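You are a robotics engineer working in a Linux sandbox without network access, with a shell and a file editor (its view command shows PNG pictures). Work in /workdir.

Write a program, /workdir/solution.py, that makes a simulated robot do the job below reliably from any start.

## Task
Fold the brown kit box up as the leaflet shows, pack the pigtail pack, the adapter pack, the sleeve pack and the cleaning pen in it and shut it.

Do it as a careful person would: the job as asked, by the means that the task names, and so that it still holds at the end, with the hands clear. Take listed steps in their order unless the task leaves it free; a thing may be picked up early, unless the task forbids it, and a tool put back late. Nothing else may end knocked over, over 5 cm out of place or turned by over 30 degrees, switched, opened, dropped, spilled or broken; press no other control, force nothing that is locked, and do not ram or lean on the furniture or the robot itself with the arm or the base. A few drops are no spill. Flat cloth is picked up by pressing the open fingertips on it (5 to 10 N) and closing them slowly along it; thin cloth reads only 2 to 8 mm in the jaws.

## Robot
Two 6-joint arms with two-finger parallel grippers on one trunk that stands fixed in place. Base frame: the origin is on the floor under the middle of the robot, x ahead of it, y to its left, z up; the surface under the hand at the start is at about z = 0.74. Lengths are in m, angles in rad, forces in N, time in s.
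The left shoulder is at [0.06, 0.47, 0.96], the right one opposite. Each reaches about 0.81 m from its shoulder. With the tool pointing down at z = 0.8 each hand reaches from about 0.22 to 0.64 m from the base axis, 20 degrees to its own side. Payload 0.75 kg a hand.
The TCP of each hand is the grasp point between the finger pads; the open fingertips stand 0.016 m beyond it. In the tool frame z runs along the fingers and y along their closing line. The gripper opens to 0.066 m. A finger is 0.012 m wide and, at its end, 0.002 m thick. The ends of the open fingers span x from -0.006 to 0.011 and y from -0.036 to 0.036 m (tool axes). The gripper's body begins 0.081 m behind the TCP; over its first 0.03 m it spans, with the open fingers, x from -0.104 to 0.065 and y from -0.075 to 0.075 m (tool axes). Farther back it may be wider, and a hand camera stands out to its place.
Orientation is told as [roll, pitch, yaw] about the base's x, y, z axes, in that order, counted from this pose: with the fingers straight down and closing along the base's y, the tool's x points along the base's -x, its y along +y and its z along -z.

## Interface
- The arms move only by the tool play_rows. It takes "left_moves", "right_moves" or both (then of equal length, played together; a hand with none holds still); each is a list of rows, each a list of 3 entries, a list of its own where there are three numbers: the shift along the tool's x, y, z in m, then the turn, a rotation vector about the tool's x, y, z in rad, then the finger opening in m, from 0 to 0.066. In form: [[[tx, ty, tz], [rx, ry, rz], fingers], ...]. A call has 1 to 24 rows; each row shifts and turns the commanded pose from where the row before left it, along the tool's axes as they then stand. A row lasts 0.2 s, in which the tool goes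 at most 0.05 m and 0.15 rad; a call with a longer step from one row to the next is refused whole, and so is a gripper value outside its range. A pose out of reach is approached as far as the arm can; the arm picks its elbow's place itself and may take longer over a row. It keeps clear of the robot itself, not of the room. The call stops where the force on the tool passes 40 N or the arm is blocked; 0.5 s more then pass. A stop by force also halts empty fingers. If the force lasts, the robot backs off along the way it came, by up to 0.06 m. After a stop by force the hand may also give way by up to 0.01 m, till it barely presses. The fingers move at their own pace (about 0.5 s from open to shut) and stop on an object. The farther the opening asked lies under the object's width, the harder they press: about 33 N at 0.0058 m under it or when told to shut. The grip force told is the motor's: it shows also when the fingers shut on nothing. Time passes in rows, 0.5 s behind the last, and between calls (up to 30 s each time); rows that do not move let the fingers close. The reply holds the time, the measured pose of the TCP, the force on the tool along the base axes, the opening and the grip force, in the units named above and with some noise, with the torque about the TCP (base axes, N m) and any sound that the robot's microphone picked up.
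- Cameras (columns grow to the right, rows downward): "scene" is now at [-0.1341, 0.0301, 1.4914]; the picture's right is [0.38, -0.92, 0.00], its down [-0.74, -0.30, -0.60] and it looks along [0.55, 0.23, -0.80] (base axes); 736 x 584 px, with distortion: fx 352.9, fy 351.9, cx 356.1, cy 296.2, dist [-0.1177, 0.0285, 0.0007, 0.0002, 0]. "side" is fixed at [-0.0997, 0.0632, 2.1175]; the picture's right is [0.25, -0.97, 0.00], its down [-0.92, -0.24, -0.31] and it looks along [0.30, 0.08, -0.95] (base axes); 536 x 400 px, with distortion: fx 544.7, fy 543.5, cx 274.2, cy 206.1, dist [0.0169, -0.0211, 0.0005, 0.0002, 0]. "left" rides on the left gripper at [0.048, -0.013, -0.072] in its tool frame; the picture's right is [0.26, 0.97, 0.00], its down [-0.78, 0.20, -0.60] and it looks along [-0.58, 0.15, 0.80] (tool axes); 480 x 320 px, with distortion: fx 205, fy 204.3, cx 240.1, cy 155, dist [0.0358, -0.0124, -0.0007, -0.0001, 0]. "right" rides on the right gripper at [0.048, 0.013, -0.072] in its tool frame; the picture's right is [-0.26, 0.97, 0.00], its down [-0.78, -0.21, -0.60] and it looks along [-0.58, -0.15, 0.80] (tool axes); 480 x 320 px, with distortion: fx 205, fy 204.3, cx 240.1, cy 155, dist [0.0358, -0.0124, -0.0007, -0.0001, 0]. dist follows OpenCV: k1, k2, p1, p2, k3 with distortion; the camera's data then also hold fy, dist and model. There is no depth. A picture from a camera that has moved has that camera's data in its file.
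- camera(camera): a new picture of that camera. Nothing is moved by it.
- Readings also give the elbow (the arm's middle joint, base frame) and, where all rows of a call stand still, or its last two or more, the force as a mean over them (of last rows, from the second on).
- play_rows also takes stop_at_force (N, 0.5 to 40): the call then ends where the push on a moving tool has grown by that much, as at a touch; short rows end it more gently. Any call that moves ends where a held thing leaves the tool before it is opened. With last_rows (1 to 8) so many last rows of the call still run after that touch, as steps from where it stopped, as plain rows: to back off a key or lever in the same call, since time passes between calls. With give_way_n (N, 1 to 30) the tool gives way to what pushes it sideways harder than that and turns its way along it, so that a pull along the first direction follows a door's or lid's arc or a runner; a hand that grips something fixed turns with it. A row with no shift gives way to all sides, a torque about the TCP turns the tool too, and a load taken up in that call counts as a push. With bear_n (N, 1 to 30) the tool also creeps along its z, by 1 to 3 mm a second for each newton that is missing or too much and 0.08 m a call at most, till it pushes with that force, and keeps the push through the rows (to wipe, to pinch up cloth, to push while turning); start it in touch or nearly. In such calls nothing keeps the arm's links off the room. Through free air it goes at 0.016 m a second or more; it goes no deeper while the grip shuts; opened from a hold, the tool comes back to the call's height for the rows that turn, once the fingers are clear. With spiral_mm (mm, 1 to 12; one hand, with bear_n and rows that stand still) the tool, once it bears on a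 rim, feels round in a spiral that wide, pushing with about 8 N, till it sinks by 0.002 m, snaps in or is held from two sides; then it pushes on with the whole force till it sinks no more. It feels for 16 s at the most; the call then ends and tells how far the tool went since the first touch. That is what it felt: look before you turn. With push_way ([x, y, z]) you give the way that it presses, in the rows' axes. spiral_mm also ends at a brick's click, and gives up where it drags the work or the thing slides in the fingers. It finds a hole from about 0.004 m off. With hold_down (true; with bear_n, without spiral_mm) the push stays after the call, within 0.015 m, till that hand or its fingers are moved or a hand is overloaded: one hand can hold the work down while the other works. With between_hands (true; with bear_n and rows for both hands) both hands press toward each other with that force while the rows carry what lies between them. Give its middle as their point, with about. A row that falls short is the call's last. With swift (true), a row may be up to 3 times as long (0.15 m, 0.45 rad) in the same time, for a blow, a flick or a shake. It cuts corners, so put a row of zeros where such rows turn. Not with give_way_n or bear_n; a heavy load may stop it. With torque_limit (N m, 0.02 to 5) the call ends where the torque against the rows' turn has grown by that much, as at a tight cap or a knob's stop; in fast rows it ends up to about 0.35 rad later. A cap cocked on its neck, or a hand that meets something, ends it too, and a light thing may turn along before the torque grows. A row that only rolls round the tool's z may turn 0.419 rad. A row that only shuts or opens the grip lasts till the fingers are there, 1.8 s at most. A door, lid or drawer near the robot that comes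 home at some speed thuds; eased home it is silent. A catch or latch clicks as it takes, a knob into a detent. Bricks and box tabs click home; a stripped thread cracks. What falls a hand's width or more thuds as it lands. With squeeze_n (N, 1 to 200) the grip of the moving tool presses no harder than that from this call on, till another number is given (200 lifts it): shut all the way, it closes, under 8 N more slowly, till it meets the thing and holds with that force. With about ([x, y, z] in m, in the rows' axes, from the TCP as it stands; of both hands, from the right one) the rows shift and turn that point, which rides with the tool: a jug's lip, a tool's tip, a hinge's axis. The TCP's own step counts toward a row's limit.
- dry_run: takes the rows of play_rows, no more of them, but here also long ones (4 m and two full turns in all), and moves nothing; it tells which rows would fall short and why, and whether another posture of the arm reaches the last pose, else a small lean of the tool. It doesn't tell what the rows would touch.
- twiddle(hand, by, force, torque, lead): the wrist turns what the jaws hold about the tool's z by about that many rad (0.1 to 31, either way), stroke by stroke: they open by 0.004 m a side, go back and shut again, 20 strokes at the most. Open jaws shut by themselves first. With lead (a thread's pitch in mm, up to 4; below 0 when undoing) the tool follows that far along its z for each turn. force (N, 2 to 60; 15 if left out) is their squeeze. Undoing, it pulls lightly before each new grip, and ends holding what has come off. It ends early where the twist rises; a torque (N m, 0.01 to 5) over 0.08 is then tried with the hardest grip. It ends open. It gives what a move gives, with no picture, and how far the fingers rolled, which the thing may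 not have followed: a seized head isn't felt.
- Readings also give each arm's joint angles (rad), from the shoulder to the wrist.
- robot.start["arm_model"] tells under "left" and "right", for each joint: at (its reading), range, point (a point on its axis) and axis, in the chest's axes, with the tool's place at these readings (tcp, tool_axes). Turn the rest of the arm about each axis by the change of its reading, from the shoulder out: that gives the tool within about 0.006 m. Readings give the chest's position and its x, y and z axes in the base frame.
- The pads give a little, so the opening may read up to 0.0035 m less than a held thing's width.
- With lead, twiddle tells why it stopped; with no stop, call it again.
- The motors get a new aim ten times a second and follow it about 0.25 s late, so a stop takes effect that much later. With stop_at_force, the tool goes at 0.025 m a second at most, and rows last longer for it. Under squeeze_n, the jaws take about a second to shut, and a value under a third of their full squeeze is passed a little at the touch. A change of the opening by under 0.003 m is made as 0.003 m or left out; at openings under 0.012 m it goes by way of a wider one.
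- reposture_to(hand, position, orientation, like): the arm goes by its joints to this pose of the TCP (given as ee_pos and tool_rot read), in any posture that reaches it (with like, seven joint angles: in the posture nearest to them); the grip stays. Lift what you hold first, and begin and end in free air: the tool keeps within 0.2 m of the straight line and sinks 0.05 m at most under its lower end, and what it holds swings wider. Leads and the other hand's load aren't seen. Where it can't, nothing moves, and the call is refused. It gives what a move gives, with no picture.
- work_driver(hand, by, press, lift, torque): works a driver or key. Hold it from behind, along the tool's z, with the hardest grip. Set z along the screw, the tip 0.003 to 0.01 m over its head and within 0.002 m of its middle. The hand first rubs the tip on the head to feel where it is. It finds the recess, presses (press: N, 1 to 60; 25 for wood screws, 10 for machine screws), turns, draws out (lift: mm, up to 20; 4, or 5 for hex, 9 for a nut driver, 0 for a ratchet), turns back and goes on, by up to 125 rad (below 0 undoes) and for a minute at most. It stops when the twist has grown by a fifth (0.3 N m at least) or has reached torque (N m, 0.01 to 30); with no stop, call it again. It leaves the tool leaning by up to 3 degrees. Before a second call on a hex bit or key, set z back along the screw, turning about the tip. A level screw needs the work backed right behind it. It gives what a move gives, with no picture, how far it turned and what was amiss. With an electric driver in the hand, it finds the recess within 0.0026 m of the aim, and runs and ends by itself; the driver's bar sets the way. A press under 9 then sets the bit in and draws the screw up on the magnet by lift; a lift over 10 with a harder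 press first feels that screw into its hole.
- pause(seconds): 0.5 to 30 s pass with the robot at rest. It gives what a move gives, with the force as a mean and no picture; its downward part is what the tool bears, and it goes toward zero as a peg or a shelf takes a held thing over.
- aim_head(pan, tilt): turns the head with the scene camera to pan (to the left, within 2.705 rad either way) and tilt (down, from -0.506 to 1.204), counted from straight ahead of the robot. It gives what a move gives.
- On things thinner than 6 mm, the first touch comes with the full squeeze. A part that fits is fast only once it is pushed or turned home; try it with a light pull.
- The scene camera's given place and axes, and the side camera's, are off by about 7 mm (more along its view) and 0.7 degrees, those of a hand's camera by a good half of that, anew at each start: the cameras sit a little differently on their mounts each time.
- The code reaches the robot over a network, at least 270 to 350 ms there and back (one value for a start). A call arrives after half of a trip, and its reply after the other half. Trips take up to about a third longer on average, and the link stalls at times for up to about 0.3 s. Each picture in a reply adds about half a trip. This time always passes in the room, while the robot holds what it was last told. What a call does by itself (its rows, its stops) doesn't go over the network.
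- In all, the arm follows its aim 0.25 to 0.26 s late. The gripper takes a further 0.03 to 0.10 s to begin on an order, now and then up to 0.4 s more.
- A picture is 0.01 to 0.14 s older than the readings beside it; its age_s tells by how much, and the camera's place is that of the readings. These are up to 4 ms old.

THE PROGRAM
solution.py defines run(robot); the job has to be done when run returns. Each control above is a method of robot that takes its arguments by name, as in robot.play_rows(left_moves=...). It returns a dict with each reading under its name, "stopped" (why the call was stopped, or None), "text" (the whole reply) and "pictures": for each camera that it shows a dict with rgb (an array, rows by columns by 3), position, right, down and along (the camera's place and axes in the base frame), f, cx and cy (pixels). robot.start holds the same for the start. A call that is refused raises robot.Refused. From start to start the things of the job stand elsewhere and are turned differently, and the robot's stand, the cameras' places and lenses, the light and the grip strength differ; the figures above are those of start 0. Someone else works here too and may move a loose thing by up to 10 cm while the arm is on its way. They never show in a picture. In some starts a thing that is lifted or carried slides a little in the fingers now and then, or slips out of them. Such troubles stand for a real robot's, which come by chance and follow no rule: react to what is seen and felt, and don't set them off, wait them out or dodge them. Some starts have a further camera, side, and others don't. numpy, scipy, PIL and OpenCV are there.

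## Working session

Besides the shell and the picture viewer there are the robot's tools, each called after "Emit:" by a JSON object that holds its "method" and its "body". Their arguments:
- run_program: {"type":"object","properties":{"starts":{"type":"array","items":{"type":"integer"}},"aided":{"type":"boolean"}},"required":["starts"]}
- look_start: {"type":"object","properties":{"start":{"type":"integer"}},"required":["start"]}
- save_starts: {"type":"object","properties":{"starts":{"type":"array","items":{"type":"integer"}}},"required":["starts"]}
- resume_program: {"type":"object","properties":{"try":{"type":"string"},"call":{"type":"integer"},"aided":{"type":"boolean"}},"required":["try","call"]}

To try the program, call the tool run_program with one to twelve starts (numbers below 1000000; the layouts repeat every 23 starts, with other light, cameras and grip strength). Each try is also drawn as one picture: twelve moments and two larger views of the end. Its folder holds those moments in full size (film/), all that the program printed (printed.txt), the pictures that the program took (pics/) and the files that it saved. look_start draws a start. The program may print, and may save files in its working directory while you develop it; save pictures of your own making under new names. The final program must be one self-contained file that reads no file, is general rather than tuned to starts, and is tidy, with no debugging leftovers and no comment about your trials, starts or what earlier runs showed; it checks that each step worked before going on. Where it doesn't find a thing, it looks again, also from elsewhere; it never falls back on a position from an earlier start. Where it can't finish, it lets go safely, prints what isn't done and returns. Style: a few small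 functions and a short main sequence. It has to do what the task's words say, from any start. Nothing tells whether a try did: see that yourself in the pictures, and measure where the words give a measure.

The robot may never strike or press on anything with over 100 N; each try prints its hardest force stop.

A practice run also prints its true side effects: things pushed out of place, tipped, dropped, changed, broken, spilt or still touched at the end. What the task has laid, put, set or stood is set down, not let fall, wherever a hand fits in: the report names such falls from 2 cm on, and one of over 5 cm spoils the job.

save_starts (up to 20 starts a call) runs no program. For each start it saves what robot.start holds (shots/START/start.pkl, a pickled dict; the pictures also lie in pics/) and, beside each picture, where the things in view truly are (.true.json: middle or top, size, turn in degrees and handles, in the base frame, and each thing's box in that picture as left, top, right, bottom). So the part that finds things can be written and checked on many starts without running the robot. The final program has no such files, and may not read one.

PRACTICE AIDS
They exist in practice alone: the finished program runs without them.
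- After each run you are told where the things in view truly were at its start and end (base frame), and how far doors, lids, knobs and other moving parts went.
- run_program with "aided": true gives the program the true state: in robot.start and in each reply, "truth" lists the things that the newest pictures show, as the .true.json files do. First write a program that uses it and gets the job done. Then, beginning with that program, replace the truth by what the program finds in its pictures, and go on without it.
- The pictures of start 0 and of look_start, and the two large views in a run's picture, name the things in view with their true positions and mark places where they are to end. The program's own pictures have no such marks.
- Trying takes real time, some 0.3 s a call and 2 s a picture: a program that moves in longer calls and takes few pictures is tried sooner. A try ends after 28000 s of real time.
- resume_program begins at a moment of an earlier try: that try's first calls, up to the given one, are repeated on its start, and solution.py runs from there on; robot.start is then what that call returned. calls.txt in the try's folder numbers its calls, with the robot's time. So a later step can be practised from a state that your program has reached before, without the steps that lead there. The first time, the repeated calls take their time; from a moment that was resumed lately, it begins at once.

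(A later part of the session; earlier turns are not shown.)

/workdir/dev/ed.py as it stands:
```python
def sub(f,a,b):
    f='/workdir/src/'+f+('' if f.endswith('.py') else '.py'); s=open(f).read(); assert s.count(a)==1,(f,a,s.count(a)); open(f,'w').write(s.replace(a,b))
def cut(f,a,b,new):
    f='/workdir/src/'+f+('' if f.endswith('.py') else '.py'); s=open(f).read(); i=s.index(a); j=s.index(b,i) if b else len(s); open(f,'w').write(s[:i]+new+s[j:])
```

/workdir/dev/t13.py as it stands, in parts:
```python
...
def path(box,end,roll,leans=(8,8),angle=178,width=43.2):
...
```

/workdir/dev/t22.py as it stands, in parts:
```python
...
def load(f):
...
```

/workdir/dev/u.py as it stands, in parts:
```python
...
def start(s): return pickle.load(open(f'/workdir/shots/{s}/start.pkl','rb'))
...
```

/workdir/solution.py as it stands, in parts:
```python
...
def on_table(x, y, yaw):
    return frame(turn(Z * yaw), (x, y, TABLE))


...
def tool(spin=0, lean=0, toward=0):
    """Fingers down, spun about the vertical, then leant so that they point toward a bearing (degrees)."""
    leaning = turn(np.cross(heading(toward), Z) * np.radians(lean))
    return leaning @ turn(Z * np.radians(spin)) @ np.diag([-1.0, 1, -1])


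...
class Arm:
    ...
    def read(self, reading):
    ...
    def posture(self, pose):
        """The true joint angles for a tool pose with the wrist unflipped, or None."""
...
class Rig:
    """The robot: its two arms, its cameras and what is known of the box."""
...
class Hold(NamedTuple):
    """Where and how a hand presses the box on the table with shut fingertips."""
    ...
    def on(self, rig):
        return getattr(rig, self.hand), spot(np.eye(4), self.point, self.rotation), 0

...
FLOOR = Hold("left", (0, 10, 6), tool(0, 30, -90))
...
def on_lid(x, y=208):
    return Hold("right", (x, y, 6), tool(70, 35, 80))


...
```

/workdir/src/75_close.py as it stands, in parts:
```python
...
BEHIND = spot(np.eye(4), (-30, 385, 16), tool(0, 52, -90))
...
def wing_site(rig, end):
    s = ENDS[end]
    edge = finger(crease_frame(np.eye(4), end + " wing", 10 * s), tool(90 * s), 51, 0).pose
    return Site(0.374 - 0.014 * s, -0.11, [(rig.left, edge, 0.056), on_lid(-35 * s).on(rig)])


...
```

```bash
cd /workdir; diff old/src_118/58_room.py src/58_room.py; diff old/src_118/60_fold.py src/60_fold.py;  diff old/src_118/75_close.py src/75_close.py; diff old/src_118/65_front.py src/65_front.py; python3 -c "
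import json
l=json.load(open('dev/leaf.json')); y=json.load(open('dev/lay.json')); e=json.load(open('dev/edge.json'))
import numpy as np
for k in map(str,range(23)): print(k,np.round(l[k],3),np.round(y[k]['brown kit box'],3),[list(np.round(x,2)) for x in e[k]].__repr__().replace('np.float64','').replace('(','').replace(')',''))"
```

```text
10a11,15
> def off_edge(rig, points):
>     """How far points are inside the table's edges."""
>     return (rig.edges[:, 3] - points @ rig.edges[:, :3].T).min(-1)
> 
> 
12c17
<     """For tool poses, how far the arm is from the end of its reach and the hand from the robot's platform and the leaflet."""
---
>     """For tool poses, how far the arm is from the end of its reach and the hand from the robot's platform, the leaflet and the table's edge."""
18c23
<     return np.minimum(reach, np.minimum(platform, off_leaflet(rig, points) - 0.005).min(-1))
---
>     return np.min([reach, platform.min(-1), off_leaflet(rig, points).min(-1) - 0.005, off_edge(rig, points[..., 0, :]) + 0.01], 0)
49,50c54,55
<     """The pose for the box nearest to a site in which it is clear of the leaflet and the hands have room."""
<     shifts = np.array(list(product(np.arange(-0.08, 0.081, 0.005), np.arange(-0.2, 0.061, 0.01), [0])))
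---
>     """The pose for the box nearest to a site in which its floor is on the table, it is clear of the leaflet and the hands have room."""
>     shifts = np.array(list(product(np.arange(-0.08, 0.101, 0.005), np.arange(-0.22, 0.061, 0.01), [0])))
53c58
<     for yaw in np.radians(np.arange(-20, 51, 5)) if turning else [yaw_of(rig.box)]:
---
>     for yaw in np.radians(np.arange(-20, 31, 5)) if turning else [yaw_of(rig.box)]:
56c61,62
<         clear = off_leaflet(rig, card @ poses[0, :3, :3].T + poses[:, None, :3, 3]).min(1)
---
>         points = card @ poses[0, :3, :3].T + poses[:, None, :3, 3]
>         clear = np.minimum(off_leaflet(rig, points).min(1), off_edge(rig, points[:, :4]).min(1) + 0.015)
78c78
<         return push_over(rig, rig.left, crease_frame(rig.box, name, along[1]), width, tool(spin, roll, -spin), angle, leans)
---
>         return push_over(rig, rig.left, crease_frame(rig.box, name, along[1]), width, tool(spin + half, roll, -spin), angle, leans)
80c80
<     ajar = name in rig.folds
---
>     ajar, half = name in rig.folds, handy(rig.left, finger(crease_frame(rig.box, name), tool(spin), width, 0).pose)
82c82
<         hop(rig, rig.left, finger(crease_frame(rig.box, name, along[1]), tool(spin), width + 10, 12).pose, 0.056)
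---
>         hop(rig, rig.left, finger(crease_frame(rig.box, name, along[1]), tool(spin + half), width + 10, 12).pose, 0.056)
84c84
<         lift(rig, rig.left, name, width, tool(spin), along[0])
---
>         lift(rig, rig.left, name, width, tool(spin + half), along[0])
97c97,103
< LID = Hold("left", (0, 230, 6), tool(0, 25, -90), 14)
---
> 
> 
> def rear_hold(rig, site):
>     """The left hand's hold behind the tray: on the lid, but nearer where the lid is or will be under the robot's platform."""
>     boxes = rig.box, station(rig, site, True)
>     free = [point for point in ((0, 230, 6), (55, 190, 6)) if all(place(box, np.divide(point, 1000))[0] > 0.25 for box in boxes)]
>     return Hold("left", free[0] if free else (55, 125, 6), tool(0, 25, -90), 14)
111,112c117,118
<     s = ENDS[end]
<     bring(rig, side_site(rig, end), FLOOR_FRONT, LID)
---
>     s, site = ENDS[end], side_site(rig, end)
>     bring(rig, site, FLOOR_FRONT, rear_hold(rig, site))
118c124
<     def behind(a, upright, gap, grip):
---
>     def behind(a, upright, gap, grip, half=0):
122c128
<         return Mark(spot(rig.box, point, tool(sx * sy * min(a * 2 / 3, 90)), sy * grip / 2), grip=grip / 1000)
---
>         return Mark(spot(rig.box, point, tool(sx * sy * min(a * 2 / 3, 90) + half), cos(half) * sy * grip / 2), grip=grip / 1000)
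124c130,131
<     hop(rig, arm, behind(0, 72, 33, 66).pose, OPEN)
---
>     half = handy(arm, *(behind(a, 72, 9, 40).pose for a in np.linspace(0, angle, 8)))
>     hop(rig, arm, behind(0, 72, 33, 66, half).pose, OPEN)
126c133
<     sweep = [behind(a, *(np.interp(a, stages[:, 0], s) for s in stages.T[1:])) for a in np.linspace(0, angle, angle // 11)]
---
>     sweep = [behind(a, *(np.interp(a, stages[:, 0], s) for s in stages.T[1:]), half) for a in np.linspace(0, angle, angle // 11)]
145,146d151
<     reach = [(rig.left, spot(np.eye(4), (x, -90, 20), tool()), OPEN) for x in (-131, 131)]
<     bring(rig, Site(0.36, 0.195, [FRONT_END.on(rig), *reach]), FRONT_END, LID)
148a154,158
>         sx, sy = np.sign(PANELS[name][1])
>         site = Site(0.36, 0.195, [FRONT_END.on(rig), (rig.left, spot(np.eye(4), (131 * sx, 90 * sy, 20), tool()), OPEN)])
>         if off_site(rig, site) > 0.02 or rig.holder is not FRONT_END or not rig.right.push.any():
>             aside(rig, rig.left)
>             bring(rig, site, FRONT_END, rear_hold(rig, site))
150c160
<         fold_ear(rig, rig.left, *np.sign(PANELS[name][1]), angle)
---
>         fold_ear(rig, rig.left, sx, sy, angle)
12a13,18
> def wing_site(rig, end):
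>     s = ENDS[end]
>     edge = finger(crease_frame(np.eye(4), end + " wing", 10 * s), tool(90 * s), 51, 0).pose
>     return Site(0.374 - 0.014 * s, -0.11, [(rig.left, edge, 0.056), on_lid(-35 * s).on(rig)])
> 
> 
15,16c21,22
<     site = Site(0.36, -0.11, [on_lid(0, 200).on(rig)])
<     bring(rig, site, LID, WALL_TOP)
---
>     site = Site(0.36, -0.11, [on_lid(0, 200).on(rig), (rig.left, BEHIND, 0), *wing_site(rig, "near").hands])
>     bring(rig, site, rear_hold(rig, site), WALL_TOP)
25,26c31
<     edge = finger(crease_frame(np.eye(4), end + " wing", 10 * s), tool(90 * s), 51, 0).pose
<     bring(rig, Site(0.374 - 0.014 * s, -0.11, [(rig.left, edge, 0.056), on_lid(-35 * s).on(rig)]), on_lid(-35 * s))
---
>     bring(rig, wing_site(rig, end), on_lid(-35 * s))
43,44c48,49
<     left = rig.left
<     bring(rig, Site(0.375, -0.11, [(left, on_wing(0), 0.04), WALL_TOP.on(rig)]), WALL_TOP, LID)
---
>     left, site = rig.left, Site(0.375, -0.11, [(rig.left, on_wing(0), 0.04), (rig.left, on_wing(66), 0.04), (rig.left, BEHIND, 0), WALL_TOP.on(rig)])
>     bring(rig, site, WALL_TOP, rear_hold(rig, site))
8a9,12
> def on_side(end):
>     return spot(np.eye(4), (ENDS[end] * 91.5, 30, 22), tool(90, 15, -90))
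> 
> 
10,11c14,15
<     edge = finger(crease_frame(np.eye(4), "wall top"), tool(90), 66, 0).pose
<     return Site(0.36, 0.19, [(rig.right, edge, 0.056), FLOOR.on(rig)])
---
>     front = [(rig.right, finger(crease_frame(np.eye(4), "wall top"), tool(90), x, 0, lean).pose, 0.056) for x, lean in ((66, 5), (70, 52), (-40, 52))]
>     return Site(0.36, 0.19, [FLOOR.on(rig), *front, *((rig.left, on_side(end), OPEN) for end in ENDS)])
76c80
<     hop(rig, right, mark(95, 12).pose, 0, 100)
---
>     hop(rig, right, mark(95, 22).pose, 0, 100)
88,89c92,93
<     left = rig.left
<     hop(rig, left, spot(rig.box, (ENDS[end] * 91.5, 30, 22), tool(90, 15, -90)), OPEN)
---
>     left, pose = rig.left, rig.box @ on_side(end)
>     hop(rig, left, pose @ frame(tool(handy(left, pose)) @ tool()), OPEN)
0 [0.59  0.139 0.015] [  0.378   0.22  -21.   ] [[-0.04, -1.0, 0.0, 0.23], [-0.04, -1.0, 0.0, 0.23], [-0.02, -1.0, 0.0, 0.24], [-0.02, -1.0, 0.0, 0.24], [-0.02, -1.0, 0.0, 0.24], [0.01, -1.0, 0.0, 0.25], [0.01, -1.0, 0.0, 0.26], [-0.0, -1.0, -0.0, 1.0]]
1 [ 0.691  0.172 -0.06 ] [  0.419   0.138 -15.   ] [[-0.04, -1.0, 0.0, 0.27], [-0.04, -1.0, 0.0, 0.28], [-0.02, -1.0, 0.0, 0.28], [-0.02, -1.0, 0.0, 0.29], [0.01, -1.0, 0.0, 0.3], [0.01, -1.0, 0.0, 0.3], [0.01, -1.0, 0.0, 0.3], [0.03, -1.0, 0.0, 0.31], [0.03, -1.0, 0.0, 0.31], [-0.0, -1.0, -0.0, 1.0]]
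2 [0.642 0.12  0.33 ] [0.36  0.152 7.   ] [[-0.04, -1.0, 0.0, 0.27], [-0.04, -1.0, 0.0, 0.27], [-0.02, -1.0, 0.0, 0.28], [-0.02, -1.0, 0.0, 0.28], [-0.02, -1.0, 0.0, 0.28], [-0.02, -1.0, 0.0, 0.29], [0.01, -1.0, 0.0, 0.29], [0.01, -1.0, 0.0, 0.3], [0.01, -1.0, 0.0, 0.3], [0.03, -1.0, 0.0, 0.31], [-0.0, -1.0, -0.0, 1.0]]
3 [ 0.688  0.154 -0.18 ] [ 0.367  0.068 31.   ] [[-0.04, -1.0, 0.0, 0.4], [-0.04, -1.0, 0.0, 0.4], [-0.04, -1.0, 0.0, 0.41], [-0.02, -1.0, 0.0, 0.41], [-0.02, -1.0, 0.0, 0.41], [-0.02, -1.0, 0.0, 0.42], [0.01, -1.0, 0.0, 0.42], [0.01, -1.0, 0.0, 0.43], [-0.0, -1.0, -0.0, 1.0]]
4 [0.38  0.345 0.96 ] [ 0.272  0.097 32.   ] [[-0.75, -0.66, 0.0, -0.15], [-0.74, -0.68, 0.0, -0.14], [-0.72, -0.69, 0.0, -0.13], [-0.72, -0.69, 0.0, -0.13], [-0.72, -0.69, 0.0, -0.13], [-0.72, -0.69, 0.0, -0.12], [-0.72, -0.69, 0.0, -0.11], [-0.7, -0.71, 0.0, -0.12], [-0.7, -0.71, 0.0, -0.12], [-0.7, -0.71, 0.0, -0.11], [-0.7, -0.71, 0.0, -0.11], [-0.7, -0.71, 0.0, -0.1], [-0.7, -0.71, 0.0, -0.1], [-0.68, -0.73, 0.0, -0.11], [-0.68, -0.73, 0.0, -0.1], [-0.68, -0.73, 0.0, -0.1], [-0.68, -0.73, 0.0, -0.09], [-0.68, -0.73, 0.0, -0.09], [-0.66, -0.75, 0.0, -0.09], [-0.66, -0.75, 0.0, -0.09], [-0.66, -0.75, 0.0, -0.08], [-0.66, -0.75, 0.0, -0.07], [-0.64, -0.77, 0.0, -0.08], [-0.64, -0.77, 0.0, -0.08], [-0.64, -0.77, 0.0, -0.07], [-0.64, -0.77, 0.0, -0.06], [-0.62, -0.78, 0.0, -0.07], [0.57, -0.82, 0.0, 0.71], [0.57, -0.82, 0.0, 0.72], [0.59, -0.8, 0.0, 0.72], [0.59, -0.8, 0.0, 0.72], [0.62, -0.79, 0.0, 0.73], [0.62, -0.79, 0.0, 0.73], [0.64, -0.77, 0.0, 0.74], [0.64, -0.77, 0.0, 0.74], [0.66, -0.75, 0.0, 0.74], [0.66, -0.75, 0.0, 0.74], [0.66, -0.75, 0.0, 0.75], [0.68, -0.74, 0.0, 0.75], [0.68, -0.74, 0.0, 0.75], [0.68, -0.74, 0.0, 0.75], [0.69, -0.72, 0.0, 0.75], [0.69, -0.72, 0.0, 0.76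], [0.71, -0.7, 0.0, 0.6], [-0.0, -1.0, -0.0, 1.0]]
5 [ 0.609 -0.008  0.18 ] [  0.323   0.05  -24.   ] [[-0.02, -1.0, 0.0, 0.43], [0.01, -1.0, 0.0, 0.44], [0.01, -1.0, 0.0, 0.44], [0.03, -1.0, 0.0, 0.45], [-0.0, -1.0, -0.0, 1.0]]
6 [ 0.609  0.221 -0.18 ] [ 0.318  0.203 25.   ] [[-0.02, -1.0, 0.0, 0.27], [-0.02, -1.0, 0.0, 0.28], [-0.02, -1.0, 0.0, 0.28], [0.01, -1.0, 0.0, 0.28], [0.01, -1.0, 0.0, 0.29], [0.01, -1.0, 0.0, 0.29], [0.03, -1.0, 0.0, 0.3], [0.03, -1.0, 0.0, 0.3], [-0.0, -1.0, -0.0, 1.0]]
7 [ 0.65  0.24 -0.12] [0.398 0.134 4.   ] [[-0.04, -1.0, 0.0, 0.28], [-0.02, -1.0, 0.0, 0.29], [-0.02, -1.0, 0.0, 0.3], [0.01, -1.0, 0.0, 0.3], [0.01, -1.0, 0.0, 0.31], [0.01, -1.0, 0.0, 0.31], [0.03, -1.0, 0.0, 0.31], [0.03, -1.0, 0.0, 0.32], [-0.0, -1.0, -0.0, 1.0]]
8 [ 0.595  0.09  -0.225] [0.283 0.143 4.   ] [[-0.04, -1.0, 0.0, 0.33], [-0.04, -1.0, 0.0, 0.34], [-0.02, -1.0, 0.0, 0.34], [-0.02, -1.0, 0.0, 0.35], [-0.02, -1.0, 0.0, 0.35], [0.01, -1.0, 0.0, 0.36], [0.01, -1.0, 0.0, 0.36], [0.01, -1.0, 0.0, 0.36], [0.03, -1.0, 0.0, 0.37], [-0.0, -1.0, -0.0, 1.0]]
9 [0.587 0.128 0.105] [ 0.345  0.05  16.   ] [[-0.04, -1.0, 0.0, 0.34], [-0.02, -1.0, 0.0, 0.35], [-0.02, -1.0, 0.0, 0.35], [0.01, -1.0, 0.0, 0.36], [0.01, -1.0, 0.0, 0.36], [-0.0, -1.0, -0.0, 1.0]]
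10 [0.684 0.21  0.015] [0.395 0.222 4.   ] [[-0.04, -1.0, 0.0, 0.24], [-0.02, -1.0, 0.0, 0.24], [-0.02, -1.0, 0.0, 0.25], [-0.02, -1.0, 0.0, 0.25], [0.01, -1.0, 0.0, 0.26], [0.01, -1.0, 0.0, 0.26], [0.01, -1.0, 0.0, 0.26], [0.03, -1.0, 0.0, 0.27], [0.03, -1.0, 0.0, 0.27], [-0.0, -1.0, -0.0, 1.0]]
11 [0.66 0.18 0.  ] [  0.401   0.119 -13.   ] [[-0.02, -1.0, 0.0, 0.33], [-0.02, -1.0, 0.0, 0.33], [0.01, -1.0, 0.0, 0.34], [0.01, -1.0, 0.0, 0.34], [0.01, -1.0, 0.0, 0.35], [0.03, -1.0, 0.0, 0.35], [0.03, -1.0, 0.0, 0.36], [-0.0, -1.0, -0.0, 1.0]]
12 [0.53 0.15 0.06] [ 0.375  0.16  11.   ] [[-0.02, -1.0, 0.0, 0.34], [-0.02, -1.0, 0.0, 0.34], [0.01, -1.0, 0.0, 0.35], [0.01, -1.0, 0.0, 0.36], [0.01, -1.0, 0.0, 0.36], [0.03, -1.0, 0.0, 0.37], [-0.0, -1.0, -0.0, 1.0]]
13 [0.559 0.124 0.015] [ 0.249  0.192 -2.   ] [[-0.04, -1.0, 0.0, 0.29], [-0.04, -1.0, 0.0, 0.29], [-0.02, -1.0, 0.0, 0.3], [-0.02, -1.0, 0.0, 0.3], [-0.02, -1.0, 0.0, 0.3], [0.01, -1.0, 0.0, 0.31], [0.01, -1.0, 0.0, 0.32], [0.03, -1.0, 0.0, 0.32], [0.03, -1.0, 0.0, 0.33], [-0.0, -1.0, -0.0, 1.0]]
14 [0.564 0.229 0.135] [ 0.359  0.162 22.   ] [[-0.02, -1.0, 0.0, 0.34], [-0.02, -1.0, 0.0, 0.34], [0.01, -1.0, 0.0, 0.35], [0.01, -1.0, 0.0, 0.35], [0.01, -1.0, 0.0, 0.36], [0.03, -1.0, 0.0, 0.36], [-0.0, -1.0, -0.0, 1.0]]
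15 [0.62  0.217 0.075] [ 0.378  0.188 29.   ] [[-0.04, -1.0, 0.0, 0.27], [-0.04, -1.0, 0.0, 0.28], [-0.02, -1.0, 0.0, 0.28], [-0.02, -1.0, 0.0, 0.29], [-0.02, -1.0, 0.0, 0.29], [0.01, -1.0, 0.0, 0.3], [0.01, -1.0, 0.0, 0.3], [0.01, -1.0, 0.0, 0.3], [-0.0, -1.0, -0.0, 1.0]]
16 [0.56 0.12 0.1 ] [3.15e-01 1.00e-03 3.30e+01] [[-0.02, -1.0, 0.0, 0.38], [-0.02, -1.0, 0.0, 0.38], [0.01, -1.0, 0.0, 0.39], [0.01, -1.0, 0.0, 0.4], [0.03, -1.0, 0.0, 0.4], [0.03, -1.0, 0.0, 0.41], [-0.0, -1.0, -0.0, 1.0]]
17 [0.6  0.25 0.1 ] [0.394 0.193 7.   ] [[-0.04, -1.0, 0.0, 0.23], [-0.02, -1.0, 0.0, 0.24], [-0.02, -1.0, 0.0, 0.24], [0.01, -1.0, 0.0, 0.25], [0.01, -1.0, 0.0, 0.26], [0.01, -1.0, 0.0, 0.26], [0.03, -1.0, 0.0, 0.27], [-0.0, -1.0, -0.0, 1.0]]
18 [0.597 0.274 0.345] [  0.326   0.26  -12.   ] [[-0.04, -1.0, 0.0, 0.23], [-0.04, -1.0, 0.0, 0.24], [-0.02, -1.0, 0.0, 0.24], [-0.02, -1.0, 0.0, 0.24], [-0.02, -1.0, 0.0, 0.25], [0.01, -1.0, 0.0, 0.26], [0.01, -1.0, 0.0, 0.26], [0.01, -1.0, 0.0, 0.26], [0.03, -1.0, 0.0, 0.27], [0.03, -1.0, 0.0, 0.27], [-0.0, -1.0, -0.0, 1.0]]
19 [ 0.658  0.267 -0.075] [0.372 0.156 9.   ] [[-0.04, -1.0, 0.0, 0.28], [-0.02, -1.0, 0.0, 0.28], [-0.02, -1.0, 0.0, 0.29], [-0.02, -1.0, 0.0, 0.29], [0.01, -1.0, 0.0, 0.3], [0.01, -1.0, 0.0, 0.3], [0.01, -1.0, 0.0, 0.3], [0.03, -1.0, 0.0, 0.31], [0.03, -1.0, 0.0, 0.31], [-0.0, -1.0, -0.0, 1.0]]
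20 [ 0.545  0.266 -0.15 ] [ 0.302  0.184 17.   ] [[-0.04, -1.0, 0.0, 0.28], [-0.02, -1.0, 0.0, 0.29], [-0.02, -1.0, 0.0, 0.29], [0.01, -1.0, 0.0, 0.3], [0.01, -1.0, 0.0, 0.3], [0.01, -1.0, 0.0, 0.31], [0.03, -1.0, 0.0, 0.31], [0.03, -1.0, 0.0, 0.31], [-0.0, -1.0, -0.0, 1.0]]
21 [0.549 0.21  0.18 ] [ 0.351  0.104 30.   ] [[-0.04, -1.0, 0.0, 0.33], [-0.04, -1.0, 0.0, 0.33], [-0.02, -1.0, 0.0, 0.34], [-0.02, -1.0, 0.0, 0.34], [-0.02, -1.0, 0.0, 0.35], [0.01, -1.0, 0.0, 0.35], [0.01, -1.0, 0.0, 0.36], [0.01, -1.0, 0.0, 0.36], [-0.0, -1.0, -0.0, 1.0]]
22 [ 0.545  0.349 -0.015] [  0.314   0.131 -14.   ] [[-0.04, -1.0, 0.0, 0.24], [-0.04, -1.0, 0.0, 0.24], [-0.02, -1.0, 0.0, 0.24], [-0.02, -1.0, 0.0, 0.25], [-0.02, -1.0, 0.0, 0.25], [0.01, -1.0, 0.0, 0.26], [0.01, -1.0, 0.0, 0.26], [0.03, -1.0, 0.0, 0.27], [-0.0, -1.0, -0.0, 1.0]]
```

```bash
cd /workdir; for f in /tmp/before.txt /tmp/after.txt; do awk '/^layout 11 /{p=1;next} /^layout 12 /{p=0} p&&/^station/' $f | uniq; echo; done; for f in /tmp/before.txt /tmp/after.txt; do awk '/^layout 19 /{p=1;next} /^layout 20 /{p=0} p&&/^station/' $f | uniq; echo; done; ls -la /tmp/before.txt dev/leaf.json; grep -h station runs/118_*150*/log.txt | uniq | head -20
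```

```text
station 0.345 0.195 [0.345 0.195] 0.0 0.016
station 0.399 0.195 [0.404 0.195] 0.0 0.011
station 0.36 0.195 [0.35  0.195] 0.0 0.007
station 0.36 0.19 [0.36 0.19] 0.0 0.046
station 0.34 0.07 [0.34 0.06] 0.0 0.013
station 0.36 -0.11 [ 0.36 -0.11] 0.0 0.062
station 0.36 -0.11 [ 0.36 -0.11] 0.0 0.019
station 0.388 -0.11 [ 0.388 -0.11 ] 0.0 0.009
station 0.375 -0.11 [ 0.375 -0.11 ] 0.0 0.049

station 0.345 0.195 [0.345 0.195] 0.0 0.016
station 0.399 0.195 [0.379 0.175] 5.0 -0.015
station 0.36 0.19 [0.36 0.19] 0.0 0.009
station 0.345 0.195 [0.345 0.195] 0.0 0.016
station 0.399 0.195 [0.404 0.195] 0.0 0.011
station 0.36 0.195 [0.36  0.195] 0.0 0.007
station 0.36 0.195 [0.35  0.195] 0.0 0.009
station 0.36 0.195 [0.36  0.195] 0.0 0.007
station 0.36 0.195 [0.34  0.195] 0.0 0.008
station 0.36 0.19 [0.36 0.19] 0.0 0.009
station 0.34 0.07 [0.34 0.06] 0.0 0.013
station 0.36 -0.11 [ 0.365 -0.11 ] -5.0 0.009
station 0.36 -0.11 [ 0.35 -0.11] -5.0 0.008
station 0.388 -0.11 [ 0.388 -0.11 ] -5.0 0.016
station 0.375 -0.11 [ 0.375 -0.1  ] 0.0 0.01

station 0.345 0.195 [0.345 0.195] 0.0 0.027
station 0.399 0.195 [0.404 0.195] 0.0 0.011
station 0.36 0.195 [0.345 0.225] 0.0 0.004
station 0.36 0.19 [0.36 0.19] 0.0 0.046
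station 0.34 0.07 [0.34 0.06] 0.0 0.013
station 0.36 -0.11 [ 0.36 -0.11] 0.0 0.062
station 0.36 -0.11 [ 0.36 -0.11] 0.0 0.015
station 0.388 -0.11 [ 0.388 -0.11 ] 0.0 0.009
station 0.375 -0.11 [ 0.375 -0.11 ] 0.0 0.049

station 0.345 0.195 [0.345 0.195] 0.0 0.027
station 0.399 0.195 [0.399 0.125] 5.0 0.005
station 0.36 0.19 [0.36 0.19] 0.0 0.009
station 0.345 0.195 [0.345 0.195] 0.0 0.027
station 0.399 0.195 [0.404 0.195] 0.0 0.011
station 0.36 0.195 [0.36  0.195] 0.0 0.007
station 0.36 0.195 [0.335 0.195] 0.0 0.009
station 0.36 0.195 [0.36  0.195] 0.0 0.007
station 0.36 0.195 [0.36  0.195] 0.0 0.011
station 0.36 0.19 [0.36 0.19] 0.0 0.009
station 0.34 0.07 [0.34 0.06] 0.0 0.013
station 0.36 -0.11 [ 0.365 -0.11 ] -5.0 0.009
station 0.36 -0.11 [ 0.345 -0.1  ] -5.0 0.008
station 0.388 -0.11 [ 0.388 -0.11 ] -5.0 0.016
station 0.375 -0.11 [ 0.375 -0.1  ] 0.0 0.01

-rw-r--r-- 1 agent agent 88690 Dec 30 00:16 /tmp/before.txt
-rw-r--r-- 1 agent agent   630 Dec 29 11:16 dev/leaf.json
station 0.345 0.195 [0.345 0.195] 0.0 0.038
station 0.345 0.195 [0.345 0.195] 1.0 0.039
station 0.345 0.195 [0.345 0.195] 0.0 0.038
station 0.345 0.195 [0.345 0.195] 1.0 0.039
station 0.345 0.195 [0.345 0.195] 4.0 0.041
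station 0.399 0.195 [0.404 0.195] 0.0 0.011
station 0.399 0.195 [0.404 0.195] 4.0 0.009
station 0.399 0.195 [0.404 0.195] 0.0 0.011
station 0.399 0.195 [0.404 0.195] 3.0 0.01
station 0.399 0.195 [0.404 0.195] 0.0 0.011
station 0.399 0.195 [0.404 0.195] 1.0 0.011
station 0.399 0.195 [0.404 0.195] 4.0 0.009
station 0.399 0.195 [0.404 0.195] 0.0 0.011
station 0.399 0.195 [0.404 0.195] 4.0 0.009
station 0.399 0.195 [0.404 0.195] 0.0 0.011
station 0.399 0.195 [0.404 0.195] 2.0 0.011
station 0.399 0.195 [0.404 0.195] 0.0 0.011
station 0.399 0.195 [0.404 0.195] 3.0 0.011
station 0.399 0.195 [0.404 0.195] 0.0 0.011
station 0.399 0.195 [0.404 0.195] 2.0 0.011
```

```bash
cd /workdir/dev; python3 - <<'E'
from ed import *
sub('75_close.py','''(rig.left, BEHIND, 0), *wing_site(rig, "near").hands])''','''(rig.left, BEHIND, 0)])''')
E
cd ..; ./mk.py; (python3 dev/fake.py -v 4 | grep -v "pressed\|lag\|^items" | uniq | cut -c1-220 | sed -n '42,200p' | grep -v "WRIST.*\(lock_front\|crease_wall\|pack\)") & python3 dev/fake.py -v 0 | grep -v "pressed\|lag\|^items" | uniq | cut -c1-220 > /tmp/l0.txt; wait; tail -10 /tmp/l0.txt
```

```text
station 0.34 0.07 [0.33 0.06] 32.0 0.008
station 0.34 0.07 [0.325 0.06 ] 25.0 0.013
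station 0.34 0.07 [0.33 0.06] 32.0 0.008
station 0.36 -0.11 [ 0.445 -0.11 ] 20.0 0.012
station 0.36 -0.11 [ 0.415 -0.08 ] 20.0 0.051
station 0.388 -0.11 [ 0.463 -0.13 ] 20.0 0.006
station 0.375 -0.11 [ 0.43 -0.07] 20.0 -0.003
layout 4 about 968 s adaR draw-cle draw-cle cleL sleR pigL draw-cle draw-cle draw-cle draw-cle cleR sleR adaR (19 s)
    0.249 WRIST l hop:1058<hold:1127<bring:1165<fold_flap:1724
    0.129 WRIST l hop:1059<hold:1127<bring:1165<fold_flap:1724
    0.169 WRIST l press:1117<hold:1129<bring:1165<fold_flap:1724
    0.153 WRIST l press:1119<hold:1129<bring:1165<fold_flap:1724
    0.132 WRIST l+r slide:1151<bring:1169<fold_flap:1724
    0.248 WRIST l push_over:1240<pushed:1254<fold:1262<fold_flap:1727
    0.294 WRIST l push_over:1247<pushed:1254<fold:1262<fold_flap:1727
    0.002 LIMIT r press:1119<hold:1129<bring:1165<fold_wing:1733
    0.001 LIMIT r slide:1151<bring:1172<fold_wing:1733
    0.231 WRIST l swing_lid:1791<shut:1848
    0.273 WRIST l swing_lid:1796<shut:1848
    0.299 WRIST l swing_lid:1803<shut:1848
    0.234 WRIST l tuck:1834<shut:1849
station 0.34 0.07 [0.34 0.06] 0.0 0.013
station 0.36 -0.11 [ 0.36 -0.11] 0.0 0.062
station 0.36 -0.11 [ 0.36 -0.11] 0.0 0.055
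station 0.388 -0.11 [ 0.388 -0.11 ] 0.0 0.009
station 0.375 -0.11 [ 0.375 -0.1  ] 0.0 0.01
layout 0 about 825 s pigR sleR cleR adaR adaR cleR pigR sleR (17 s)
    0.271 WRIST r+l slide:1151<bring:1169<place_blank:1289
    0.283 WRIST r+l slide:1156<bring:1169<place_blank:1289
    0.292 WRIST r let_go:1051<hop:1056<hold:1127<bring:1165<raise_side:1294
    0.278 WRIST l push_over:1240<pushed:1254<fold:1262<fold_wing:1734
```

```bash
cd /workdir; cat > dev/t21.py <<'E'
import sys,json,numpy as np
sys.path.insert(0,'/workdir/dev'); import u
G={'__name__':'s'}; exec(compile(open('/workdir/solution.py').read(),'solution.py','exec'),G); globals().update({k:v for k,v in G.items() if k!='__name__'})
class Robot: start=u.start(4)
rig=Rig(Robot()); np.set_printoptions(precision=2,suppress=True)
print(rig.right.limits.T)
for box in (on_table(.388,-.11,0),on_table(.463,-.13,np.radians(20)),on_table(.415,-.08,np.radians(20))):
    for x in(-35,0,35):
        a,p,_=on_lid(x).on(rig); print(x,(box@p)[:3,3],a.posture(box@p))
    print()
for box in (on_table(.36,.19,0),on_table(.375,.05,np.radians(30)),on_table(.33,.06,np.radians(30)),on_table(.445,-.11,np.radians(20))):
    for h in (FLOOR,Hold("left",(55,125,6),tool(0,25,-90)),Hold("left",(55,190,6),tool(0,25,-90)),Hold("left",(20,-126,6),tool(0,42,-90))):
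        a,p,_=h.on(rig); print(h.point,(box@p)[:3,3],a.posture(box@p))
    print()
E
python3 dev/t21.py; python3 -c "
import json;print(json.load(open('dev/lay.json'))['4'])"
```

```text
[[-3.05 -1.82  0.03 -3.05 -1.83 -3.05]
 [ 3.05  1.22  3.11  3.05  2.2   3.05]]
-35 [0.35 0.09 0.76] [ 1.02  0.92  1.25  0.51  0.44 -0.61]
0 [0.39 0.09 0.76] [ 0.97  0.98  1.12  0.5   0.52 -0.62]
35 [0.42 0.09 0.76] [ 0.92  1.06  0.96  0.47  0.62 -0.62]

-35 [0.36 0.04 0.76] [ 0.9   0.9   1.31  0.78  0.66 -1.24]
0 [0.39 0.06 0.76] [ 0.86  0.99  1.1   0.7   0.76 -1.16]
35 [0.43 0.07 0.76] [ 0.83  1.12  0.83  0.62  0.89 -1.07]

-35 [0.31 0.09 0.76] [ 1.03  0.94  1.22  0.7   0.62 -1.05]
0 [0.35 0.11 0.76] [ 0.99  1.04  1.01  0.63  0.73 -0.99]
35 [0.38 0.12 0.76] [ 0.95  1.17  0.73  0.56  0.87 -0.91]

(0, 10, 6) [0.36 0.21 0.76] [ 0.49  0.49  2.14  1.12  0.51 -0.51]
(55, 125, 6) [0.41 0.32 0.76] [ 0.18  0.5   2.06  0.77  0.64 -0.46]
(55, 190, 6) [0.41 0.39 0.76] [-0.    0.49  2.08  0.71  0.7  -0.59]
(20, -126, 6) [0.38 0.08 0.76] [ 0.68  0.7   1.82  1.4   0.55 -0.54]

(0, 10, 6) [0.37 0.07 0.76] [0.89 0.62 1.86 0.49 0.17 0.95]
(55, 125, 6) [0.36 0.19 0.76] [0.68 0.44 2.2  1.04 0.18 0.2 ]
(55, 190, 6) [0.32 0.25 0.76] [ 0.59  0.35  2.42  1.69  0.19 -0.55]
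(20, -126, 6) [ 0.45 -0.04  0.76] [0.88 0.92 1.33 0.58 0.2  0.88]

(0, 10, 6) [0.32 0.08 0.76] None
(55, 125, 6) [0.31 0.2  0.76] None
(55, 190, 6) [0.28 0.26 0.76] [ 0.66  0.29  2.58  2.25  0.2  -1.03]
(20, -126, 6) [ 0.4  -0.03  0.76] None

(0, 10, 6) [ 0.44 -0.09  0.76] [0.94 1.14 0.76 0.21 0.75 1.17]
(55, 125, 6) [0.45 0.03 0.76] [0.78 0.84 1.34 0.34 0.59 0.88]
(55, 190, 6) [0.43 0.09 0.76] [0.72 0.69 1.66 0.49 0.45 0.66]
(20, -126, 6) [ 0.5  -0.21  0.76] None

{'brown kit box': [0.272, 0.097, 32.0], 'pigtail pack': [0.601, 0.156, 158.0], 'adapter pack': [0.544, -0.006, 178.0], 'sleeve pack': [0.568, -0.161, 116.0], 'cleaning pen': [0.45, -0.175, -73.0]}
```

Emit:
{"method": "run_program", "body": {"starts": [142,152], "aided": true}}

```text
start 142: the program ran to its end; ended at 629 s after 310 calls; force stops 1, the hardest at 40 N; side effects: none; picture: runs/119_start142/film.png
truly, at the start (base frame, m): brown kit box middle [0.272, 0.097, 0.741], turned 32.0 degrees; pigtail pack middle [0.601, 0.156, 0.75], turned 158.0 degrees; brown kit box inside top [0.271, 0.099, 0.743], turned 32.0 degrees; adapter pack middle [0.544, -0.007, 0.751], turned 178.0 degrees; sleeve pack middle [0.568, -0.162, 0.749], turned 116.0 degrees; cleaning pen middle [0.45, -0.175, 0.749], turned -73.0 degrees; brown kit box right side middle [0.372, 0.16, 0.741], turned to 0.0 degrees (shut 90.0, open 0.0); brown kit box inner wall middle [0.366, -0.053, 0.741], turned to -0.0 degrees (shut 90.0, open 0.0); brown kit box wall top middle [0.35, -0.028, 0.741], turned to -0.0 degrees (shut 90.0, open 0.0); brown kit box front wall middle [0.335, -0.003, 0.741], turned to -0.0 degrees (shut 90.0, open 0.0); brown kit box left front ear middle [0.234, -0.065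, 0.741], turned to -0.0 degrees (shut 90.0, open 0.0); brown kit box right front ear middle [0.434, 0.06, 0.741], turned to -0.0 degrees (shut 90.0, open 0.0); brown kit box right back ear middle [0.309, 0.259, 0.741], turned to 0.0 degrees (shut 90.0, open 0.0); brown kit box back wall middle [0.209, 0.197, 0.741], turned to -0.0 degrees (shut 90.0, open 0.0); brown kit box left side middle [0.172, 0.034, 0.741], turned to 0.0 degrees (shut 90.0, open 0.0); brown kit box left back ear middle [0.109, 0.134, 0.741], turned to 0.0 degrees (shut 90.0, open 0.0)
truly, at the end (base frame, m): brown kit box middle [0.395, 0.004, 0.742], turned 24.0 degrees; pigtail pack middle [0.601, 0.156, 0.75], turned 158.0 degrees; brown kit box inside top [0.394, 0.005, 0.743], turned 24.0 degrees; adapter pack middle [0.522, -0.264, 0.751], turned -138.0 degrees; sleeve pack middle [0.602, -0.167, 0.749], turned 45.0 degrees; cleaning pen middle [0.637, 0.038, 0.749], turned -45.0 degrees; leaflet middle [0.426, 0.421, 0.873], turned -36.0 degrees; brown kit box lid flap middle [0.259, 0.315, 0.742], turned to 0.0 degrees (shut 90.0, open 0.0); brown kit box lid middle [0.303, 0.216, 0.741], turned to 0.0 degrees (shut 90.0, open 0.0); brown kit box right lid wing middle [0.4, 0.262, 0.742], turned to 0.1 degrees (shut 90.0, open 0.0); brown kit box left lid wing middle [0.202, 0.176, 0.742], turned to 0.1 degrees (shut 90.0, open 0.0); brown kit box left front ear middle [0.334, -0.151, 0.742], turned to 0.2 degrees (shut 90.0, open 0.0); brown kit box right back ear middle [0.444, 0.153, 0.765], turned to 0.0 degrees (shut 90.0, open 0.0); brown kit box back wall middle [0.348, 0.112, 0.741], turned to -0.0 degrees (shut 90.0, open 0.0); brown kit box inner wall middle [0.466, -0.159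, 0.742], turned to 0.0 degrees (shut 90.0, open 0.0); brown kit box left back ear middle [0.24, 0.064, 0.742], turned to 0.1 degrees (shut 90.0, open 0.0)
truly, parts that move: brown kit box right side turns from 90 (shut) to 0 (open) degrees: 0 at the start, 0 to 116.1 on the way, 61.3 at the end; brown kit box inner wall turns from 90 (shut) to 0 (open) degrees: -0 at the start, -0 to 0.1 on the way, 0 at the end; brown kit box wall top turns from 90 (shut) to 0 (open) degrees: -0 at the start, -0.1 to -0 on the way, -0 at the end; brown kit box front wall turns from 90 (shut) to 0 (open) degrees: -0 at the start, -0 to 0.2 on the way, 0 at the end; brown kit box left front ear turns from 90 (shut) to 0 (open) degrees: -0 at the start, -0 to 0.2 on the way, 0.2 at the end; brown kit box right front ear turns from 90 (shut) to 0 (open) degrees: -0 at the start, -0 to -0 on the way, 0 at the end; brown kit box right back ear turns from 90 (shut) to 0 (open) degrees: 0 at the start, 0 to 0 on the way, 0 at the end; brown kit box back wall turns from 90 (shut) to 0 (open) degrees: -0 at the start, -0 to -0 on the way, -0 at the end
Could not raise the near side: the left hand was stopped: stopped in row 12 (left hand): the arm was blocked (hand on something outside); the commanded pose is now the measured one.
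Could not raise the near side: the left hand was stopped: stopped in row 12 (left hand): the arm was blocked; the commanded pose is now the measured one.
Could not raise the near side: the left hand was stopped: stopped in row 12 (left hand): the arm was blocked; the commanded pose is now the measured one.
Could not raise the near side: the left hand was stopped: stopped in row 12 (left hand): the arm was blocked; the commanded pose is now the measured one.
NOT DONE near_side

start 152: the program ran to its end; ended at 1135 s after 673 calls; force stops 2, the hardest at 40 N; side effects: none; picture: runs/119_start152/film.png
truly, at the start (base frame, m): brown kit box middle [0.359, 0.162, 0.741], turned 22.0 degrees; pigtail pack middle [0.554, -0.081, 0.75], turned -41.0 degrees; brown kit box inside top [0.359, 0.164, 0.743], turned 22.0 degrees; adapter pack middle [0.574, -0.198, 0.751], turned -153.0 degrees; sleeve pack middle [0.44, -0.16, 0.749], turned -132.0 degrees; cleaning pen middle [0.247, -0.277, 0.749], turned -76.0 degrees; brown kit box left front ear middle [0.293, 0.01, 0.741], turned to -0.0 degrees (shut 90.0, open 0.0); brown kit box left side middle [0.249, 0.119, 0.741], turned to 0.0 degrees (shut 90.0, open 0.0); brown kit box front wall middle [0.403, 0.052, 0.741], turned to -0.0 degrees (shut 90.0, open 0.0); brown kit box wall top middle [0.414, 0.025, 0.741], turned to -0.0 degrees (shut 90.0, open 0.0); brown kit box inner wall middle [0.424, -0.003, 0.741], turned to -0.0 degrees (shut 90.0, open 0.0); brown kit box left back ear middle [0.206, 0.228, 0.741], turned to 0.0 degrees (shut 90.0, open 0.0); brown kit box back wall middle [0.316, 0.272, 0.741], turned to -0.0 degrees (shut 90.0, open 0.0); brown kit box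 right front ear middle [0.512, 0.096, 0.741], turned to -0.0 degrees (shut 90.0, open 0.0); brown kit box right side middle [0.469, 0.206, 0.741], turned to 0.0 degrees (shut 90.0, open 0.0); brown kit box right back ear middle [0.426, 0.315, 0.741], turned to 0.0 degrees (shut 90.0, open 0.0)
truly, at the end (base frame, m): brown kit box middle [0.372, -0.101, 0.741], turned -1.0 degrees; pigtail pack middle [0.338, -0.132, 0.753], turned -93.0 degrees; brown kit box inside top [0.372, -0.099, 0.743], turned -1.0 degrees; adapter pack middle [0.339, -0.058, 0.754], turned -91.0 degrees; sleeve pack middle [0.414, -0.136, 0.752], turned -92.0 degrees; cleaning pen middle [0.378, -0.086, 0.752], turned -94.0 degrees; brown kit box wall top middle [0.371, -0.189, 0.794], turned to 93.2 degrees (shut 90.0, open 0.0); brown kit box left front ear middle [0.308, -0.188, 0.768], turned to 89.6 degrees (shut 90.0, open 0.0); brown kit box front wall middle [0.371, -0.192, 0.768], turned to 89.5 degrees (shut 90.0, open 0.0); brown kit box inner wall middle [0.371, -0.185, 0.768], turned to 86.1 degrees (shut 90.0, open 0.0); brown kit box lid flap middle [0.371, -0.181, 0.77], turned to 86.7 degrees (shut 90.0, open 0.0); brown kit box left lid wing middle [0.288, -0.095, 0.773], turned to 95.9 degrees (shut 90.0, open 0.0); brown kit box left side middle [0.281, -0.099, 0.768], turned to 89.6 degrees (shut 90.0, open 0.0); brown kit box lid middle [0.372, -0.093, 0.793], turned to 93.1 degrees (shut 90.0, open 0.0)
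truly, parts that move: brown kit box left front ear turns from 90 (shut) to 0 (open) degrees: -0 at the start, -0.1 to 116.7 on the way, 89.6 at the end; brown kit box left side turns from 90 (shut) to 0 (open) degrees: 0 at the start, 0 to 130.3 on the way, 89.6 at the end; brown kit box front wall turns from 90 (shut) to 0 (open) degrees: -0 at the start, -0 to 94.2 on the way, 89.5 at the end; brown kit box wall top turns from 90 (shut) to 0 (open) degrees: -0 at the start, -0.2 to 115.7 on the way, 93.2 at the end; brown kit box inner wall turns from 90 (shut) to 0 (open) degrees: -0 at the start, -2.6 to 105.1 on the way, 86.1 at the end; brown kit box left back ear turns from 90 (shut) to 0 (open) degrees: 0 at the start, 0 to 167.5 on the way, 89.5 at the end; brown kit box back wall turns from 90 (shut) to 0 (open) degrees: -0 at the start, -0.1 to 90.5 on the way, 87.7 at the end; brown kit box right front ear turns from 90 (shut) to 0 (open) degrees: -0 at the start, -0 to 119.7 on the way, 89.6 at the end
done
```

```bash
cd /workdir; grep -n "=====\|FAILED\|STOP\|station\|lag\|lifted\|blocking" runs/119_start142/log.txt | cut -c1-200 | uniq | head -90
```

```text
1:===== survey
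13:===== clear_table
15:station 0.345 0.195 [0.275 0.105] 30.0 0.082
16:station 0.399 0.195 [0.394 0.025] 30.0 0.011
17:station 0.36 0.19 [0.37 0.04] 30.0 0.007
23:blocking [(np.float64(-0.092), 'cleaning pen'), (np.float64(-0.073), 'adapter pack'), (np.float64(-0.028), 'sleeve pack')] [('cleaning pen', array([0.62 , 0.045])), ('adapter pack', array([0.62, 0.
31:blocking [(np.float64(-0.073), 'adapter pack'), (np.float64(-0.073), 'cleaning pen'), (np.float64(-0.028), 'sleeve pack')] [('adapter pack', array([0.62, 0.06])), ('cleaning pen', array([0.62 , 0.0
45:blocking [(np.float64(-0.072), 'cleaning pen'), (np.float64(-0.029), 'sleeve pack')] [('cleaning pen', array([0.62 , 0.045])), ('sleeve pack', array([ 0.605, -0.165]))]
59:blocking [(np.float64(-0.028), 'sleeve pack')] [('sleeve pack', array([ 0.605, -0.165]))]
93:blocking [] []
94:===== place
98:station 0.345 0.195 [0.275 0.105] 30.0 0.082
99:station 0.345 0.195 [0.295 0.105] 33.0 0.069
100:station 0.345 0.195 [0.295 0.105] 33.0 0.069
101:   lag right 5
103:station 0.345 0.195 [0.275 0.105] 30.0 0.082
104:station 0.345 0.195 [0.285 0.115] 33.0 0.066
105:station 0.345 0.195 [0.285 0.115] 33.0 0.066
106:   lag right 9
108:station 0.345 0.195 [0.275 0.105] 30.0 0.082
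109:station 0.345 0.195 [0.285 0.115] 33.0 0.066
110:===== far_side
112:station 0.345 0.195 [0.275 0.105] 30.0 0.082
115:station 0.345 0.195 [0.275 0.105] 30.0 0.082
116:station 0.345 0.195 [0.27  0.125] 33.0 0.068
117:station 0.345 0.195 [0.27  0.125] 33.0 0.068
118:   lag right 13
120:station 0.345 0.195 [0.275 0.105] 30.0 0.082
121:station 0.345 0.195 [0.29  0.105] 32.0 0.074
122:station 0.345 0.195 [0.29  0.105] 32.0 0.074
123:   lag right 2
125:station 0.345 0.195 [0.275 0.105] 30.0 0.082
126:station 0.345 0.195 [0.29  0.105] 32.0 0.075
129: 295 lifted gf 0.1 [0.299 0.098 34] Rs=5 [ 1 -5 36] [-55  -2  41] F [ 1 -9 -4] w56.4 
131:station 0.345 0.195 [0.265 0.175] 35.0 0.023
132:station 0.345 0.195 [0.265 0.175] 35.0 0.023
133:station 0.345 0.195 [0.265 0.175] 35.0 0.023
134:   lag right 8
136:station 0.345 0.195 [0.275 0.175] 38.0 0.008
137:station 0.345 0.195 [0.275 0.175] 38.0 0.008
138:station 0.345 0.195 [0.275 0.175] 38.0 0.008
139:   lag right 11
141:station 0.345 0.195 [0.28  0.165] 39.0 0.009
142:station 0.345 0.195 [0.28  0.165] 39.0 0.009
143:station 0.345 0.195 [0.28  0.165] 39.0 0.009
144:   lag right 8
146:station 0.345 0.195 [0.28  0.165] 39.0 0.009
147:station 0.345 0.195 [0.28  0.165] 39.0 0.009
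148:   STOP 319.3 stopped in row 3 (right hand): the force on the tool passed its limit at 40 N (the readings are from after the stop); the commanded pose is now the measured one
151: 336 lifted gf 3.0 [0.275 0.154 42] Rs=49 [26  5 35] [-31   5  40] F [ 9 -4 -4] w57.2 
156:===== near_side
158:station 0.399 0.195 [0.394 0.025] 30.0 0.011
161:station 0.399 0.195 [0.394 0.025] 30.0 0.011
164:   lag right -16
165:   lag left 2
169:station 0.399 0.195 [0.394 0.025] 30.0 0.011
172:   lag right -2
173:   lag left 3
175:station 0.399 0.195 [0.394 0.025] 30.0 0.011
176:station 0.399 0.195 [0.399 0.025] 31.0 0.015
178:   STOP 454.4 stopped in row 12 (left hand): the arm was blocked (hand on something outside); the commanded pose is now the measured one
179:FAILED raise the near side the left hand was stopped: stopped in row 12 (left hand): the arm was blocked (hand on something outside); the commanded pose is now the measured one , *seat], 4, wait=1
185:station 0.399 0.195 [0.394 0.025] 30.0 0.011
188:station 0.399 0.195 [0.394 0.025] 30.0 0.011
189:station 0.399 0.195 [0.394 0.025] 30.0 0.011
191:   STOP 501.5 stopped in row 12 (left hand): the arm was blocked; the commanded pose is now the measured one
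192:FAILED raise the near side the left hand was stopped: stopped in row 12 (left hand): the arm was blocked; the commanded pose is now the measured one 0125 * Z) @ outside, -3 * Z), *seat], 4, wait=1
198:station 0.399 0.195 [0.394 0.025] 30.0 0.011
201:station 0.399 0.195 [0.394 0.025] 30.0 0.011
202:station 0.399 0.195 [0.399 0.015] 29.0 0.016
203:station 0.399 0.195 [0.399 0.015] 29.0 0.016
204:   lag right 1
206:station 0.399 0.195 [0.394 0.025] 30.0 0.011
207:station 0.399 0.195 [0.394 0.015] 28.0 0.012
209:   STOP 553.0 stopped in row 12 (left hand): the arm was blocked; the commanded pose is now the measured one
210:FAILED raise the near side the left hand was stopped: stopped in row 12 (left hand): the arm was blocked; the commanded pose is now the measured one 0125 * Z) @ outside, -3 * Z), *seat], 4, wait=1
216:station 0.399 0.195 [0.394 0.025] 30.0 0.011
219:station 0.399 0.195 [0.394 0.025] 30.0 0.011
220:station 0.399 0.195 [0.389 0.015] 27.0 0.007
221:station 0.399 0.195 [0.389 0.015] 27.0 0.007
222:   lag right 1
224:station 0.399 0.195 [0.389 0.005] 25.0 0.008
225:station 0.399 0.195 [0.394 0.005] 26.0 0.013
226:station 0.399 0.195 [0.394 0.005] 26.0 0.013
227:   lag right 7
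229:station 0.399 0.195 [0.389 0.005] 25.0 0.008
230:station 0.399 0.195 [0.394 0.005] 26.0 0.013
232:   STOP 608.8 stopped in row 12 (left hand): the arm was blocked; the commanded pose is now the measured one
233:FAILED raise the near side the left hand was stopped: stopped in row 12 (left hand): the arm was blocked; the commanded pose is now the measured one 0125 * Z) @ outside, -3 * Z), *seat], 4, wait=1
```

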